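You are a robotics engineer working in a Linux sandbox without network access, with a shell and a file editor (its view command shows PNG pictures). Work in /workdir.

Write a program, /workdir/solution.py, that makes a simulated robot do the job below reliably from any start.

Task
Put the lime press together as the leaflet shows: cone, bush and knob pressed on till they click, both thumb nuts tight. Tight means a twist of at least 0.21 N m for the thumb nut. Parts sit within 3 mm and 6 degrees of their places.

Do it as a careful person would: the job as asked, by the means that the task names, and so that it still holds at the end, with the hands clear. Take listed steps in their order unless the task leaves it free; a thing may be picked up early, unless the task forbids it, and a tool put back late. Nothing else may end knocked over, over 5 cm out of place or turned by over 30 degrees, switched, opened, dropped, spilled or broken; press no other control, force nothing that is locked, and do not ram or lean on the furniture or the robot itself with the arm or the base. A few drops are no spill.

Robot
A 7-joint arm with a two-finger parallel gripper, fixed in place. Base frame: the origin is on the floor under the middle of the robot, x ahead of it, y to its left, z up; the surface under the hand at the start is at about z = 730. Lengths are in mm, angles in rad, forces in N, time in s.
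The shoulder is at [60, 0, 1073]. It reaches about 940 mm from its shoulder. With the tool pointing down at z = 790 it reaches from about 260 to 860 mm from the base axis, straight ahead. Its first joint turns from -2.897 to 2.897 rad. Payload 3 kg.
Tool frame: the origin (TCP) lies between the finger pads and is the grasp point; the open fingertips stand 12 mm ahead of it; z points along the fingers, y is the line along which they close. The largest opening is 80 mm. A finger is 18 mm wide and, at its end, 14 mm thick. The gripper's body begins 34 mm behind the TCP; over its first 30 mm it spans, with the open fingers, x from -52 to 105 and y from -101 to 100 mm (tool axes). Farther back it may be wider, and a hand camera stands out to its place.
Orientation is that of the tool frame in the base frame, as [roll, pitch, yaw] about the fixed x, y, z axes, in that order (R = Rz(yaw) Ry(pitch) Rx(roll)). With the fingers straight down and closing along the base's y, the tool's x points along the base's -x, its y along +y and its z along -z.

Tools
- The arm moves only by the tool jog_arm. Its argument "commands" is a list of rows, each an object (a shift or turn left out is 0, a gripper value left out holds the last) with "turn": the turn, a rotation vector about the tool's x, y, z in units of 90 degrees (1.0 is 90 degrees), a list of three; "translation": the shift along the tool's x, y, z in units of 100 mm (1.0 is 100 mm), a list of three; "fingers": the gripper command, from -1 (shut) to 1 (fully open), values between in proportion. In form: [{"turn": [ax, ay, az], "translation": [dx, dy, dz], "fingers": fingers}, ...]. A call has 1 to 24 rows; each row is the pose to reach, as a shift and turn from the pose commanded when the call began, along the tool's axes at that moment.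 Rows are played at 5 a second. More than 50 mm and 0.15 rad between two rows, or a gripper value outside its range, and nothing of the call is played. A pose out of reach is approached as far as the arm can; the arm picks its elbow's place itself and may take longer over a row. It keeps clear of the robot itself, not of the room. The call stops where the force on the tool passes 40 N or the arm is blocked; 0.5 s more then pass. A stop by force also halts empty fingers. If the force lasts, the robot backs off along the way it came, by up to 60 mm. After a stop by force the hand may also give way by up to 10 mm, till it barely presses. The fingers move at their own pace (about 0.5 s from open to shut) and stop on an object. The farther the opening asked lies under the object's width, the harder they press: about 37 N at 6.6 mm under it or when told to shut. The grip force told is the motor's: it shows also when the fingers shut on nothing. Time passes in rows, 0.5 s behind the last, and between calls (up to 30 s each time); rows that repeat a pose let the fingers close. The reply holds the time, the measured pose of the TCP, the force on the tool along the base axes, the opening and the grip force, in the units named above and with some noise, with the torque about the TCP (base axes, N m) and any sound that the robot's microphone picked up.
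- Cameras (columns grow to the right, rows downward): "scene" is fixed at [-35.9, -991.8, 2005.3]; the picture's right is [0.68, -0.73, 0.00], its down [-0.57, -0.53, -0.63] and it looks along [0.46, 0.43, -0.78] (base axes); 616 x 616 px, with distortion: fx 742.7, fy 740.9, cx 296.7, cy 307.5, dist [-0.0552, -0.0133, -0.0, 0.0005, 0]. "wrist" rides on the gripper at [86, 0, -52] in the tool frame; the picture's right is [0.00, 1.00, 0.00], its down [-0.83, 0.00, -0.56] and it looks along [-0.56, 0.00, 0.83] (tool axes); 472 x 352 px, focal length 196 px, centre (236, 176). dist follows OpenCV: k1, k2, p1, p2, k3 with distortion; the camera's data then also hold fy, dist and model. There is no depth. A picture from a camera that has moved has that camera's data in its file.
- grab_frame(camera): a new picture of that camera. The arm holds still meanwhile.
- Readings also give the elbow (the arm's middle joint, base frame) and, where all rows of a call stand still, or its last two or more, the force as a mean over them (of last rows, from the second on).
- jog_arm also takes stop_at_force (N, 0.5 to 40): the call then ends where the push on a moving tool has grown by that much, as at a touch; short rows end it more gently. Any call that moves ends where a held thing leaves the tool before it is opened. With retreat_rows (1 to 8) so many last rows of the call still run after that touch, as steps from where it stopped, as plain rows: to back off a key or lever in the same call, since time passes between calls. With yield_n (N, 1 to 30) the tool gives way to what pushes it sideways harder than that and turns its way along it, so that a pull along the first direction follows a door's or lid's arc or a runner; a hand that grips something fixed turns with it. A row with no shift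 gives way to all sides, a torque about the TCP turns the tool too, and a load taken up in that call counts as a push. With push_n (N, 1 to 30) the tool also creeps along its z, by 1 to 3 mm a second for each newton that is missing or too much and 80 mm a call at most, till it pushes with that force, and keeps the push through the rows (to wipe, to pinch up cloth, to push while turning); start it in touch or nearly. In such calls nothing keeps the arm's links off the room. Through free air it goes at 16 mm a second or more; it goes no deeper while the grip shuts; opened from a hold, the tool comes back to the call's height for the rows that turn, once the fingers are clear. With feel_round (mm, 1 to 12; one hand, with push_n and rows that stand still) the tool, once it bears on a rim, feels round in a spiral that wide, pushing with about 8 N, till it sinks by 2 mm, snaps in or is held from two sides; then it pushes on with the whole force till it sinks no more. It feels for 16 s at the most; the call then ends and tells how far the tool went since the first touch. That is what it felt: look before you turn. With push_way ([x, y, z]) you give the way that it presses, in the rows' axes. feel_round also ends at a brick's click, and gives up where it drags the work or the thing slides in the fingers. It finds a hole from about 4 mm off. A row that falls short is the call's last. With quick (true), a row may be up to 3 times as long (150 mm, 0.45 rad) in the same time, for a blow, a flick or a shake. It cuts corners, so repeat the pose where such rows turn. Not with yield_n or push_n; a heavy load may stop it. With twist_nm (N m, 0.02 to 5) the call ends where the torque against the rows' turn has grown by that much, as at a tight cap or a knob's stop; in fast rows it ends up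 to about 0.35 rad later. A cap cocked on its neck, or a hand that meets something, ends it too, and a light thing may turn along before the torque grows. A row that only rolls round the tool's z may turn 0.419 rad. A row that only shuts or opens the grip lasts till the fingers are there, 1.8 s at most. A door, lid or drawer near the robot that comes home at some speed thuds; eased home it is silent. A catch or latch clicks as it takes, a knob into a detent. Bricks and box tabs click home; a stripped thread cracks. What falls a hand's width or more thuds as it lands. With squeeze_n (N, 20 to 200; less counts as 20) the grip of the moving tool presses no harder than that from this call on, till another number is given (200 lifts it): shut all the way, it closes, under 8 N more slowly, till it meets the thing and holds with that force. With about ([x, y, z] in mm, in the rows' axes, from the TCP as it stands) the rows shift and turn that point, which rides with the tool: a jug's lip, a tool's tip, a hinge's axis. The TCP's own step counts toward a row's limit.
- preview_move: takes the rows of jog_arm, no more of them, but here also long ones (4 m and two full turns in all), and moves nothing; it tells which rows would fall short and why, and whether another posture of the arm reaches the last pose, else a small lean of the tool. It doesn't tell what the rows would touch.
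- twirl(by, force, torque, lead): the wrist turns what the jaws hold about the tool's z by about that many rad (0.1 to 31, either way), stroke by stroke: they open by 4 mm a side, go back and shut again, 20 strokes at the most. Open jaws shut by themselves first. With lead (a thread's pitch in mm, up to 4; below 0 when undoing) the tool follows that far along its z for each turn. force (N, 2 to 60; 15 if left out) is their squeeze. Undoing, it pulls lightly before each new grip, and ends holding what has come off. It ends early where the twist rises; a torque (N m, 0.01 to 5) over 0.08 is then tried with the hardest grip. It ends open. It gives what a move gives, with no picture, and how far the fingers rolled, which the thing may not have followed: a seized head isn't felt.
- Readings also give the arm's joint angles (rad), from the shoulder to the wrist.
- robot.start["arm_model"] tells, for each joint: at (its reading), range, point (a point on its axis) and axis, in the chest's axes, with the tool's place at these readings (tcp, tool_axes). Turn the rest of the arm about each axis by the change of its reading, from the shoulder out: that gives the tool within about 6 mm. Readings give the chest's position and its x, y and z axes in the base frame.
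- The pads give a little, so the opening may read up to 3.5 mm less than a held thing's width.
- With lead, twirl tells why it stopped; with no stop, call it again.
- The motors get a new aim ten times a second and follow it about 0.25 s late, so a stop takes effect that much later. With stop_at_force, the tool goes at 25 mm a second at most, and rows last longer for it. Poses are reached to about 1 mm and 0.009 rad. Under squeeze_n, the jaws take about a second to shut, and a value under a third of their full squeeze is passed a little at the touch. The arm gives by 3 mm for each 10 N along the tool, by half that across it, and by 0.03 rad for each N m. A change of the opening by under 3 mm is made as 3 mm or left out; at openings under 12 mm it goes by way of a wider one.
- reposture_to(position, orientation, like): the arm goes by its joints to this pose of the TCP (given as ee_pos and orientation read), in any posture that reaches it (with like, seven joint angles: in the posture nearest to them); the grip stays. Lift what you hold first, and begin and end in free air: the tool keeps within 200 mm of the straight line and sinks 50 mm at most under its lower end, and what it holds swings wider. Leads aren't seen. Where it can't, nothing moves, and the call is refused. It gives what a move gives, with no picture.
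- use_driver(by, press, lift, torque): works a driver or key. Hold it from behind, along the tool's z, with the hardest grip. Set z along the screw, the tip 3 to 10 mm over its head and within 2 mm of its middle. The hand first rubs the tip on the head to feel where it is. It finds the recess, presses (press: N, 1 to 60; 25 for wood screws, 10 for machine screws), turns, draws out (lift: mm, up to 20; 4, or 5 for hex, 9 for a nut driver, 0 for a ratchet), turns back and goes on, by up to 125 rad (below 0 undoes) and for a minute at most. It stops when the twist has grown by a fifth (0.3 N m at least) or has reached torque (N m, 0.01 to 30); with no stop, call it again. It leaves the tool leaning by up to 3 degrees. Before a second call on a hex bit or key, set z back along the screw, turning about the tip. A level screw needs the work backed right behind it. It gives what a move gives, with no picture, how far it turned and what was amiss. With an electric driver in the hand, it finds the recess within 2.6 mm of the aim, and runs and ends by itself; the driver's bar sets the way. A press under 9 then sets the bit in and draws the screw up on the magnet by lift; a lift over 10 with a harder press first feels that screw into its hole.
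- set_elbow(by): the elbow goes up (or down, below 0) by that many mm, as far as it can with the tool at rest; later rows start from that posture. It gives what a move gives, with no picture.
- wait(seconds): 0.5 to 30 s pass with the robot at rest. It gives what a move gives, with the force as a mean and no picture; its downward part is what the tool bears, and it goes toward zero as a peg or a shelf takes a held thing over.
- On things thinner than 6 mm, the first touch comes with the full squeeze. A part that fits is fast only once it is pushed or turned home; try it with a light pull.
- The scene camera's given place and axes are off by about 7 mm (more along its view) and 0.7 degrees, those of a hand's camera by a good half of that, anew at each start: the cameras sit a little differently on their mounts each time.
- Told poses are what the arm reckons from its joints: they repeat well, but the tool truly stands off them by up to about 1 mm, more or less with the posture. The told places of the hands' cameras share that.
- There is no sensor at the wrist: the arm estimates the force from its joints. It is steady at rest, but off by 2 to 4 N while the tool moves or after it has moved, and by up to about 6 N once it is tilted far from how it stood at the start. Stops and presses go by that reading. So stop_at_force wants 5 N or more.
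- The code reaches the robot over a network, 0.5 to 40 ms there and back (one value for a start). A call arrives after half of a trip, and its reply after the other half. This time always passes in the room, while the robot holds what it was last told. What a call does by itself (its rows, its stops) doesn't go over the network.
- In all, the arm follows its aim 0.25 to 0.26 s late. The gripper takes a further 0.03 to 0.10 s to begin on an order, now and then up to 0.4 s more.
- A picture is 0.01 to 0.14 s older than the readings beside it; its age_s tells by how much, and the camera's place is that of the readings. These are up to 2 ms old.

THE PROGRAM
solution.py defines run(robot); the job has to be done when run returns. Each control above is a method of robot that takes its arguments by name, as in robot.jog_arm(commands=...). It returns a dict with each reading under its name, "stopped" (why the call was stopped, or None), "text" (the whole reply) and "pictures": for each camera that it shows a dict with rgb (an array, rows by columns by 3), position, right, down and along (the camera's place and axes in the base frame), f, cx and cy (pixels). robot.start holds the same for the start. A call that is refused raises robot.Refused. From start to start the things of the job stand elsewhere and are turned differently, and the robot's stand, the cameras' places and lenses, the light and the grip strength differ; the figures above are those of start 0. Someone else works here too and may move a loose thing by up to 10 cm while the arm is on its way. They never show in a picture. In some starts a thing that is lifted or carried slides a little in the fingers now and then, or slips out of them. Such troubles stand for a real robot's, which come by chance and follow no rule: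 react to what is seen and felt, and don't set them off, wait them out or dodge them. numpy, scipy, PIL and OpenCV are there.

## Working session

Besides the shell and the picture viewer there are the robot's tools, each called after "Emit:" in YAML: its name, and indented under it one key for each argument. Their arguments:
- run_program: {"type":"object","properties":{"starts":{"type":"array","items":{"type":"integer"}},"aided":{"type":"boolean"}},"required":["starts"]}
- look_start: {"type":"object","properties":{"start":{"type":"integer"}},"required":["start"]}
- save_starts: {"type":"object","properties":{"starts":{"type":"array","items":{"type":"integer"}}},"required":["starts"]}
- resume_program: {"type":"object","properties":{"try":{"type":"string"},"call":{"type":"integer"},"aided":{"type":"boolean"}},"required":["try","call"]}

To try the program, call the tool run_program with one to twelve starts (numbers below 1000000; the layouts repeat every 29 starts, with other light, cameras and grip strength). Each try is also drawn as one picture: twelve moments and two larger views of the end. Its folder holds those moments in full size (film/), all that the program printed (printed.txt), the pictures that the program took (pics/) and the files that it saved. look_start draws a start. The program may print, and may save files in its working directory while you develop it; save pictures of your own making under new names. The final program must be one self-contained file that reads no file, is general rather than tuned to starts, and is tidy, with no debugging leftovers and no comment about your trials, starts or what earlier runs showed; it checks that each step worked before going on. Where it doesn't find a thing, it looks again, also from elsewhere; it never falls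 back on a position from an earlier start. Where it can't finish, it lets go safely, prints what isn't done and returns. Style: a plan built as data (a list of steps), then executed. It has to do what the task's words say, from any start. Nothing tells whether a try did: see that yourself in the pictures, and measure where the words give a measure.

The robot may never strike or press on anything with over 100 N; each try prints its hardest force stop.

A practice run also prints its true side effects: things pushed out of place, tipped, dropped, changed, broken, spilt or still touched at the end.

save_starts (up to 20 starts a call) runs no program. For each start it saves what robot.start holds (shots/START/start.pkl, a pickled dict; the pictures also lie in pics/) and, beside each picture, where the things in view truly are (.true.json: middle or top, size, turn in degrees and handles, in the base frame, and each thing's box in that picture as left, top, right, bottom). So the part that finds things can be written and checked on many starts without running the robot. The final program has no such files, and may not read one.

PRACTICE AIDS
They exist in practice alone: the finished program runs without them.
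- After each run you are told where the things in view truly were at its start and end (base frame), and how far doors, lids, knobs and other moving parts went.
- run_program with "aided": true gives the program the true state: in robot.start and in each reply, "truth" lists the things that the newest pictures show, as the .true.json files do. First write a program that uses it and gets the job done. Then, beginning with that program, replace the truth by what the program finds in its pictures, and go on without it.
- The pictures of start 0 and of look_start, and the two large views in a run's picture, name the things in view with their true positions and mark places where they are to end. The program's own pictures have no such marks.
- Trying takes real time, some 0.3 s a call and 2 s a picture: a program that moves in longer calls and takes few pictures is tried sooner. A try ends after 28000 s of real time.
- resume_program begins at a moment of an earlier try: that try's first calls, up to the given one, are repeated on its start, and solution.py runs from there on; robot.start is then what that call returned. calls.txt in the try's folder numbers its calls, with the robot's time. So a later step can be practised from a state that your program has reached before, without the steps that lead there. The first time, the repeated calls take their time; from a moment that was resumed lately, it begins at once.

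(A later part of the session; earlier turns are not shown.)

Emit:
run_program:
  starts: [3024,3025,3026,3027,3028,3029,3030,3031,3032,3033,3034,3035]

```text
start 3024: the program ran to its end; ended at 939 s after 429 calls; force stops 0; side effects: none; picture: runs/090_start3024/film.png
truly, at the start (base frame, mm): steel juice cup middle [657.0, 520.0, 772.0], turned 40.0 degrees; pip sieve middle [366.0, 556.0, 754.0], turned -176.0 degrees; plunger middle [347.0, 694.0, 804.0], turned 32.0 degrees; cross bar middle [848.0, 244.0, 748.0], turned 126.0 degrees; guide bush middle [502.0, 398.0, 752.0], turned 99.0 degrees; thumb nut middle [742.0, 225.0, 750.0], turned -116.0 degrees; thumb nut middle [694.0, 383.0, 750.0], turned -23.0 degrees; push knob middle [526.0, 306.0, 757.0], turned 7.0 degrees
truly, at the end (base frame, mm): steel juice cup middle [589.0, 447.0, 786.0], turned 100.0 degrees; pip sieve middle [590.0, 447.0, 820.0], turned 139.0 degrees; plunger middle [589.0, 447.0, 884.0], turned 2.0 degrees; cross bar middle [589.0, 447.0, 898.0], turned 135.0 degrees; guide bush middle [589.0, 447.0, 905.0], turned 24.0 degrees; thumb nut middle [541.0, 495.0, 912.0], turned -118.0 degrees; thumb nut middle [636.0, 399.0, 912.0], turned -136.0 degrees; push knob middle [589.0, 447.0, 952.0], turned 22.0 degrees
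The lime press is put together.

start 3025: the program ran to its end; ended at 1065 s after 528 calls; force stops 0; side effects: none; picture: runs/090_start3025/film.png
truly, at the start (base frame, mm): steel juice cup middle [803.0, -150.0, 772.0], turned 176.0 degrees; pip sieve middle [611.0, 145.0, 754.0], turned 145.0 degrees; plunger middle [805.0, 171.0, 804.0], turned 36.0 degrees; cross bar middle [708.0, -267.0, 748.0], turned -179.0 degrees; ribbed cone middle [499.0, -38.0, 760.0], turned -134.0 degrees; guide bush middle [432.0, -251.0, 740.0], turned -137.0 degrees; thumb nut middle [541.0, -291.0, 750.0], turned -95.0 degrees; thumb nut middle [749.0, -526.0, 750.0], turned -131.0 degrees; push knob middle [590.0, -373.0, 757.0], turned -19.0 degrees
truly, at the end (base frame, mm): steel juice cup middle [682.0, -151.0, 786.0], turned 145.0 degrees; pip sieve middle [681.0, -151.0, 820.0], turned 100.0 degrees; plunger middle [682.0, -151.0, 884.0], turned 5.0 degrees; cross bar middle [682.0, -150.0, 898.0], turned 89.0 degrees; guide bush middle [682.0, -150.0, 905.0], turned 118.0 degrees; thumb nut middle [680.0, -218.0, 912.0], turned -129.0 degrees; thumb nut middle [682.0, -82.0, 912.0], turned -121.0 degrees; push knob middle [682.0, -151.0, 952.0], turned -4.0 degrees
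The lime press is put together.

start 3026: the program ran to its end; ended at 955 s after 485 calls; force stops 0; side effects: none; picture: runs/090_start3026/film.png
truly, at the start (base frame, mm): steel juice cup middle [754.0, 109.0, 772.0], turned -54.0 degrees; pip sieve middle [486.0, 139.0, 754.0], turned 25.0 degrees; plunger middle [667.0, 307.0, 804.0], turned -50.0 degrees; cross bar middle [675.0, -365.0, 748.0], turned -176.0 degrees; ribbed cone middle [552.0, 0.0, 760.0], turned -58.0 degrees; guide bush middle [617.0, -459.0, 752.0], turned -153.0 degrees; thumb nut middle [545.0, -112.0, 750.0], turned -63.0 degrees; thumb nut middle [646.0, -304.0, 750.0], turned 134.0 degrees; push knob middle [581.0, -218.0, 757.0], turned -27.0 degrees; press stand middle [682.0, -50.0, 829.0], turned -90.0 degrees; white board middle [662.0, -50.0, 742.0], turned -90.0 degrees
truly, at the end (base frame, mm): steel juice cup middle [682.0, -50.0, 786.0], turned -99.0 degrees; pip sieve middle [682.0, -50.0, 820.0], turned -21.0 degrees; plunger middle [683.0, -50.0, 884.0], turned -80.0 degrees; cross bar middle [683.0, -50.0, 898.0], turned -90.0 degrees; guide bush middle [683.0, -50.0, 905.0], turned -172.0 degrees; thumb nut middle [682.0, -118.0, 912.0], turned -81.0 degrees; thumb nut middle [682.0, 18.0, 912.0], turned 166.0 degrees; push knob middle [683.0, -50.0, 952.0], turned -12.0 degrees
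Trouble: the bush slipped out of the fingers
The lime press is put together.

start 3027: the program ran to its end; ended at 963 s after 454 calls; force stops 0; side effects: none; picture: runs/090_start3027/film.png
truly, at the start (base frame, mm): steel juice cup middle [790.0, 152.0, 772.0], turned -18.0 degrees; pip sieve middle [562.0, 312.0, 754.0], turned -61.0 degrees; plunger middle [761.0, 304.0, 804.0], turned 95.0 degrees; cross bar middle [685.0, -341.0, 748.0], turned 64.0 degrees; ribbed cone middle [511.0, 59.0, 760.0], turned -178.0 degrees; guide bush middle [540.0, -298.0, 752.0], turned -115.0 degrees; thumb nut middle [576.0, 16.0, 750.0], turned -3.0 degrees; thumb nut middle [816.0, -329.0, 750.0], turned 75.0 degrees; push knob middle [528.0, -365.0, 757.0], turned -75.0 degrees
truly, at the end (base frame, mm): steel juice cup middle [682.0, -50.0, 786.0], turned -78.0 degrees; pip sieve middle [681.0, -50.0, 820.0], turned -151.0 degrees; plunger middle [681.0, -50.0, 884.0], turned 65.0 degrees; cross bar middle [681.0, -50.0, 898.0], turned 90.0 degrees; guide bush middle [681.0, -50.0, 905.0], turned -139.0 degrees; thumb nut middle [681.0, -118.0, 912.0], turned -80.0 degrees; thumb nut middle [681.0, 18.0, 912.0], turned 60.0 degrees; push knob middle [681.0, -50.0, 952.0], turned -103.0 degrees
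Trouble: the cone isn't where it was
Trouble: the knob slipped out of the fingers
The lime press is put together.

start 3028: the program ran to its end; ended at 1116 s after 505 calls; force stops 0; side effects: none; picture: runs/090_start3028/film.png
truly, at the start (base frame, mm): steel juice cup middle [683.0, 98.0, 772.0], turned 93.0 degrees; pip sieve middle [504.0, 101.0, 754.0], turned 97.0 degrees; plunger middle [714.0, 285.0, 804.0], turned -2.0 degrees; cross bar middle [685.0, -446.0, 748.0], turned 154.0 degrees; ribbed cone middle [576.0, 227.0, 760.0], turned -54.0 degrees; guide bush middle [531.0, -171.0, 752.0], turned -171.0 degrees; thumb nut middle [538.0, -234.0, 750.0], turned 6.0 degrees; thumb nut middle [803.0, -233.0, 750.0], turned 179.0 degrees; push knob middle [504.0, -408.0, 757.0], turned -104.0 degrees
truly, at the end (base frame, mm): steel juice cup middle [683.0, -100.0, 786.0], turned 93.0 degrees; pip sieve middle [683.0, -100.0, 820.0], turned 52.0 degrees; plunger middle [683.0, -100.0, 884.0], turned -47.0 degrees; cross bar middle [683.0, -100.0, 898.0], turned -90.0 degrees; guide bush middle [683.0, -100.0, 905.0], turned -171.0 degrees; thumb nut middle [682.0, -32.0, 912.0], turned 34.0 degrees; thumb nut middle [682.0, -168.0, 912.0], turned -144.0 degrees; push knob middle [683.0, -100.0, 952.0], turned -74.0 degrees
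Trouble: the fingertips missed the thumb nut
The lime press is put together.

start 3029: the program ran to its end; ended at 905 s after 423 calls; force stops 0; side effects: none; picture: runs/090_start3029/film.png
truly, at the start (base frame, mm): steel juice cup middle [698.0, 226.0, 772.0], turned 148.0 degrees; pip sieve middle [488.0, 30.0, 754.0], turned -144.0 degrees; plunger middle [682.0, 360.0, 804.0], turned 157.0 degrees; cross bar middle [723.0, -197.0, 748.0], turned -32.0 degrees; ribbed cone middle [615.0, 254.0, 760.0], turned -25.0 degrees; guide bush middle [544.0, -124.0, 752.0], turned 105.0 degrees; thumb nut middle [620.0, 119.0, 750.0], turned -54.0 degrees; thumb nut middle [704.0, -348.0, 750.0], turned -168.0 degrees; push knob middle [567.0, -315.0, 757.0], turned -115.0 degrees; press stand middle [682.0, 0.0, 829.0], turned -90.0 degrees; white board middle [662.0, 0.0, 742.0], turned -90.0 degrees
truly, at the end (base frame, mm): steel juice cup middle [682.0, -1.0, 786.0], turned 162.0 degrees; pip sieve middle [683.0, 0.0, 820.0], turned 125.0 degrees; plunger middle [683.0, -1.0, 884.0], turned 127.0 degrees; cross bar middle [682.0, -1.0, 898.0], turned -91.0 degrees; guide bush middle [682.0, -1.0, 905.0], turned -165.0 degrees; thumb nut middle [681.0, -69.0, 912.0], turned -101.0 degrees; thumb nut middle [682.0, 67.0, 912.0], turned 157.0 degrees; push knob middle [683.0, -1.0, 952.0], turned -88.0 degrees
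The lime press is put together.

start 3030: the program ran to its end; ended at 1246 s after 663 calls; force stops 0; side effects: none; picture: runs/090_start3030/film.png
truly, at the start (base frame, mm): steel juice cup middle [471.0, 593.0, 772.0], turned 30.0 degrees; pip sieve middle [366.0, 447.0, 754.0], turned -128.0 degrees; plunger middle [501.0, 679.0, 804.0], turned 25.0 degrees; cross bar middle [795.0, 264.0, 748.0], turned 178.0 degrees; ribbed cone middle [269.0, 590.0, 760.0], turned -91.0 degrees; guide bush middle [728.0, 117.0, 752.0], turned 101.0 degrees; thumb nut middle [565.0, 336.0, 750.0], turned -24.0 degrees; thumb nut middle [679.0, 440.0, 750.0], turned 113.0 degrees; push knob middle [595.0, 191.0, 757.0], turned -13.0 degrees; press stand middle [553.0, 482.0, 829.0], turned -45.0 degrees; white board middle [539.0, 468.0, 742.0], turned -45.0 degrees
truly, at the end (base frame, mm): steel juice cup middle [553.0, 482.0, 786.0], turned 29.0 degrees; pip sieve middle [554.0, 482.0, 820.0], turned -173.0 degrees; plunger middle [554.0, 482.0, 884.0], turned 10.0 degrees; cross bar middle [553.0, 482.0, 898.0], turned 135.0 degrees; guide bush middle [553.0, 482.0, 905.0], turned 48.0 degrees; thumb nut middle [505.0, 530.0, 912.0], turned -38.0 degrees; thumb nut middle [600.0, 433.0, 912.0], turned 97.0 degrees; push knob middle [554.0, 482.0, 952.0], turned 17.0 degrees
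Trouble: the cross bar slipped out of the fingers
Trouble: the cross bar slipped out of the fingers
Trouble: the bush slipped out of the fingers
Trouble: the bush slipped out of the fingers
Trouble: the bush slipped out of the fingers
The lime press is put together.

start 3031: the program ran to its end; ended at 1055 s after 530 calls; force stops 0; side effects: none; picture: runs/090_start3031/film.png
truly, at the start (base frame, mm): steel juice cup middle [785.0, 207.0, 772.0], turned 74.0 degrees; pip sieve middle [622.0, 152.0, 754.0], turned -15.0 degrees; plunger middle [710.0, 254.0, 804.0], turned 5.0 degrees; cross bar middle [774.0, -261.0, 748.0], turned 61.0 degrees; ribbed cone middle [554.0, 25.0, 760.0], turned -3.0 degrees; guide bush middle [584.0, -109.0, 752.0], turned -88.0 degrees; thumb nut middle [471.0, 153.0, 743.0], turned 103.0 degrees; thumb nut middle [675.0, -206.0, 750.0], turned 64.0 degrees; push knob middle [527.0, -362.0, 757.0], turned 124.0 degrees; press stand middle [682.0, 0.0, 829.0], turned -90.0 degrees; white board middle [662.0, 0.0, 742.0], turned -90.0 degrees
truly, at the end (base frame, mm): steel juice cup middle [681.0, -1.0, 786.0], turned 30.0 degrees; pip sieve middle [681.0, -1.0, 820.0], turned -11.0 degrees; plunger middle [682.0, 0.0, 884.0], turned -25.0 degrees; cross bar middle [682.0, 0.0, 898.0], turned 89.0 degrees; guide bush middle [682.0, 0.0, 905.0], turned 14.0 degrees; thumb nut middle [682.0, 67.0, 912.0], turned -119.0 degrees; thumb nut middle [681.0, -69.0, 912.0], turned 46.0 degrees; push knob middle [682.0, 0.0, 952.0], turned 168.0 degrees
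Trouble: the sieve isn't where it was
Trouble: the sieve slipped out of the fingers
Trouble: the sieve slipped out of the fingers
Trouble: the bush slipped out of the fingers
The lime press is put together.

start 3032: the program ran to its end; ended at 965 s after 444 calls; force stops 0; side effects: none; picture: runs/090_start3032/film.png
truly, at the start (base frame, mm): steel juice cup middle [514.0, 660.0, 772.0], turned 32.0 degrees; pip sieve middle [256.0, 588.0, 754.0], turned 106.0 degrees; plunger middle [328.0, 790.0, 804.0], turned 150.0 degrees; cross bar middle [743.0, 415.0, 748.0], turned -44.0 degrees; ribbed cone middle [384.0, 454.0, 760.0], turned -52.0 degrees; guide bush middle [698.0, 123.0, 752.0], turned -88.0 degrees; thumb nut middle [628.0, 156.0, 750.0], turned -29.0 degrees; thumb nut middle [698.0, 347.0, 750.0], turned 140.0 degrees; push knob middle [716.0, 185.0, 757.0], turned -137.0 degrees
truly, at the end (base frame, mm): steel juice cup middle [553.0, 483.0, 786.0], turned -27.0 degrees; pip sieve middle [552.0, 482.0, 820.0], turned 100.0 degrees; plunger middle [552.0, 484.0, 884.0], turned 136.0 degrees; cross bar middle [552.0, 483.0, 898.0], turned -45.0 degrees; guide bush middle [552.0, 483.0, 905.0], turned -156.0 degrees; thumb nut middle [505.0, 531.0, 912.0], turned -28.0 degrees; thumb nut middle [601.0, 435.0, 912.0], turned 107.0 degrees; push knob middle [552.0, 484.0, 952.0], turned -62.0 degrees
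Trouble: the knob slipped out of the fingers
The lime press is put together.

start 3033: the program ran to its end; ended at 1212 s after 590 calls; force stops 0; side effects: none; picture: runs/090_start3033/film.png
truly, at the start (base frame, mm): steel juice cup middle [676.0, 165.0, 772.0], turned -167.0 degrees; pip sieve middle [528.0, 115.0, 754.0], turned 107.0 degrees; plunger middle [806.0, 58.0, 804.0], turned 105.0 degrees; cross bar middle [714.0, -244.0, 748.0], turned -87.0 degrees; ribbed cone middle [530.0, 25.0, 760.0], turned 99.0 degrees; guide bush middle [533.0, -322.0, 752.0], turned -153.0 degrees; thumb nut middle [595.0, -129.0, 750.0], turned 25.0 degrees; thumb nut middle [682.0, -396.0, 750.0], turned 13.0 degrees; push knob middle [554.0, -440.0, 757.0], turned -172.0 degrees; press stand middle [682.0, -50.0, 829.0], turned -90.0 degrees; white board middle [662.0, -50.0, 742.0], turned -90.0 degrees
truly, at the end (base frame, mm): steel juice cup middle [682.0, -42.0, 786.0], turned 171.0 degrees; pip sieve middle [682.0, -41.0, 820.0], turned 101.0 degrees; plunger middle [681.0, -41.0, 884.0], turned 113.0 degrees; cross bar middle [681.0, -42.0, 898.0], turned -96.0 degrees; guide bush middle [681.0, -42.0, 905.0], turned -40.0 degrees; thumb nut middle [673.0, -109.0, 912.0], turned 33.0 degrees; thumb nut middle [688.0, 26.0, 912.0], turned -8.0 degrees; push knob middle [681.0, -41.0, 952.0], turned -100.0 degrees
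Trouble: the cup slipped out of the fingers
Trouble: the cross bar isn't where it was
Trouble: the knob slipped out of the fingers
The lime press is put together.

start 3034: the program ran to its end; ended at 880 s after 396 calls; force stops 0; side effects: none; picture: runs/090_start3034/film.png
truly, at the start (base frame, mm): steel juice cup middle [363.0, 668.0, 772.0], turned -128.0 degrees; pip sieve middle [325.0, 480.0, 754.0], turned 108.0 degrees; cross bar middle [782.0, 386.0, 748.0], turned -46.0 degrees; guide bush middle [610.0, 211.0, 752.0], turned -135.0 degrees; thumb nut middle [545.0, 285.0, 750.0], turned -78.0 degrees; thumb nut middle [618.0, 365.0, 750.0], turned -51.0 degrees; push knob middle [675.0, 184.0, 757.0], turned -121.0 degrees
truly, at the end (base frame, mm): steel juice cup middle [482.0, 552.0, 786.0], turned -113.0 degrees; pip sieve middle [482.0, 552.0, 820.0], turned 108.0 degrees; plunger middle [482.0, 552.0, 884.0], turned -89.0 degrees; cross bar middle [482.0, 552.0, 898.0], turned -46.0 degrees; guide bush middle [482.0, 552.0, 905.0], turned 179.0 degrees; thumb nut middle [435.0, 601.0, 912.0], turned -77.0 degrees; thumb nut middle [530.0, 503.0, 912.0], turned -37.0 degrees; push knob middle [482.0, 552.0, 952.0], turned -92.0 degrees
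The lime press is put together.

start 3035: the program ran to its end; ended at 965 s after 453 calls; force stops 0; side effects: none; picture: runs/090_start3035/film.png
truly, at the start (base frame, mm): steel juice cup middle [757.0, 336.0, 772.0], turned -40.0 degrees; pip sieve middle [546.0, -152.0, 754.0], turned -67.0 degrees; plunger middle [729.0, 132.0, 804.0], turned -134.0 degrees; cross bar middle [661.0, -292.0, 748.0], turned 60.0 degrees; ribbed cone middle [539.0, 111.0, 760.0], turned 55.0 degrees; guide bush middle [542.0, 8.0, 752.0], turned -26.0 degrees; thumb nut middle [470.0, -37.0, 742.0], turned 116.0 degrees; thumb nut middle [806.0, -362.0, 750.0], turned 170.0 degrees; push knob middle [623.0, -458.0, 757.0], turned -96.0 degrees
truly, at the end (base frame, mm): steel juice cup middle [683.0, -50.0, 786.0], turned -55.0 degrees; pip sieve middle [683.0, -50.0, 820.0], turned -67.0 degrees; plunger middle [683.0, -51.0, 884.0], turned -148.0 degrees; cross bar middle [683.0, -51.0, 898.0], turned 90.0 degrees; guide bush middle [683.0, -51.0, 905.0], turned -27.0 degrees; thumb nut middle [682.0, -118.0, 912.0], turned 55.0 degrees; thumb nut middle [682.0, 18.0, 912.0], turned 171.0 degrees; push knob middle [683.0, -51.0, 952.0], turned -126.0 degrees
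The lime press is put together.
```

```bash
cd /workdir; cmp solution.py dev/final_089.py && echo same; cat runs/089_*/printed.txt runs/090_*/printed.txt | sed -E 's/the (cup|sieve|cone|plunger|cross bar|bush|thumb nut|knob)/the X/' | sort | uniq -c; grep -l slipped runs/089_*/printed.txt runs/090_*/printed.txt | wc -l; python3 - <<'E'
import cv2,numpy as np,glob
ims=[]
for d in sorted(glob.glob('/workdir/runs/090_*')):
    f=sorted(glob.glob(d+'/pics/*_wrist.png'))[-2]
    im=cv2.imread(f).astype(np.float32); im=np.clip((im/np.percentile(im,99))**0.8*255,0,255).astype(np.uint8)[:240,86:386]
    im=np.ascontiguousarray(im); cv2.putText(im,d[-4:],(5,18),0,.6,(0,255,255),2); ims.append(im)
cv2.imwrite('/workdir/v/a.png',np.vstack([np.hstack(ims[i:i+4]) for i in range(0,12,4)]))
E
```

```text
same
     24 The lime press is put together.
      5 Trouble: the X isn't where it was
     15 Trouble: the X slipped out of the fingers
      1 Trouble: the fingers missed the X
      1 Trouble: the fingertips missed the X
      2 Trouble: there is no free way for the arm
7
```

View /workdir/v/a.png

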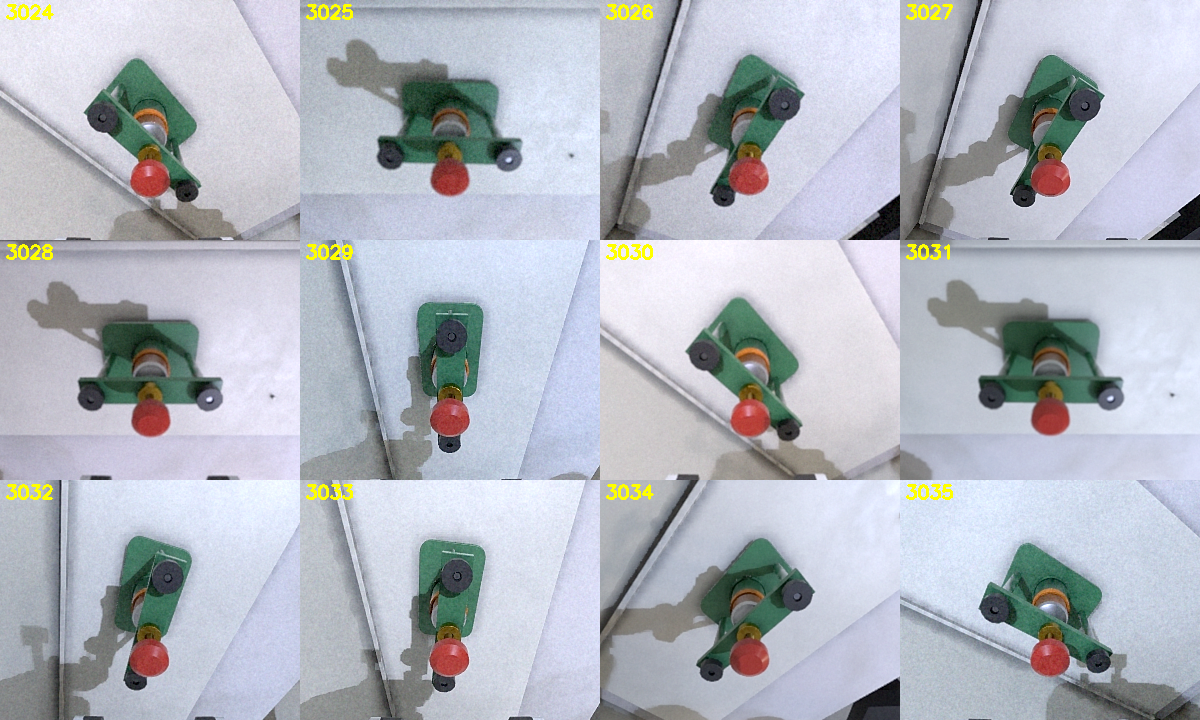

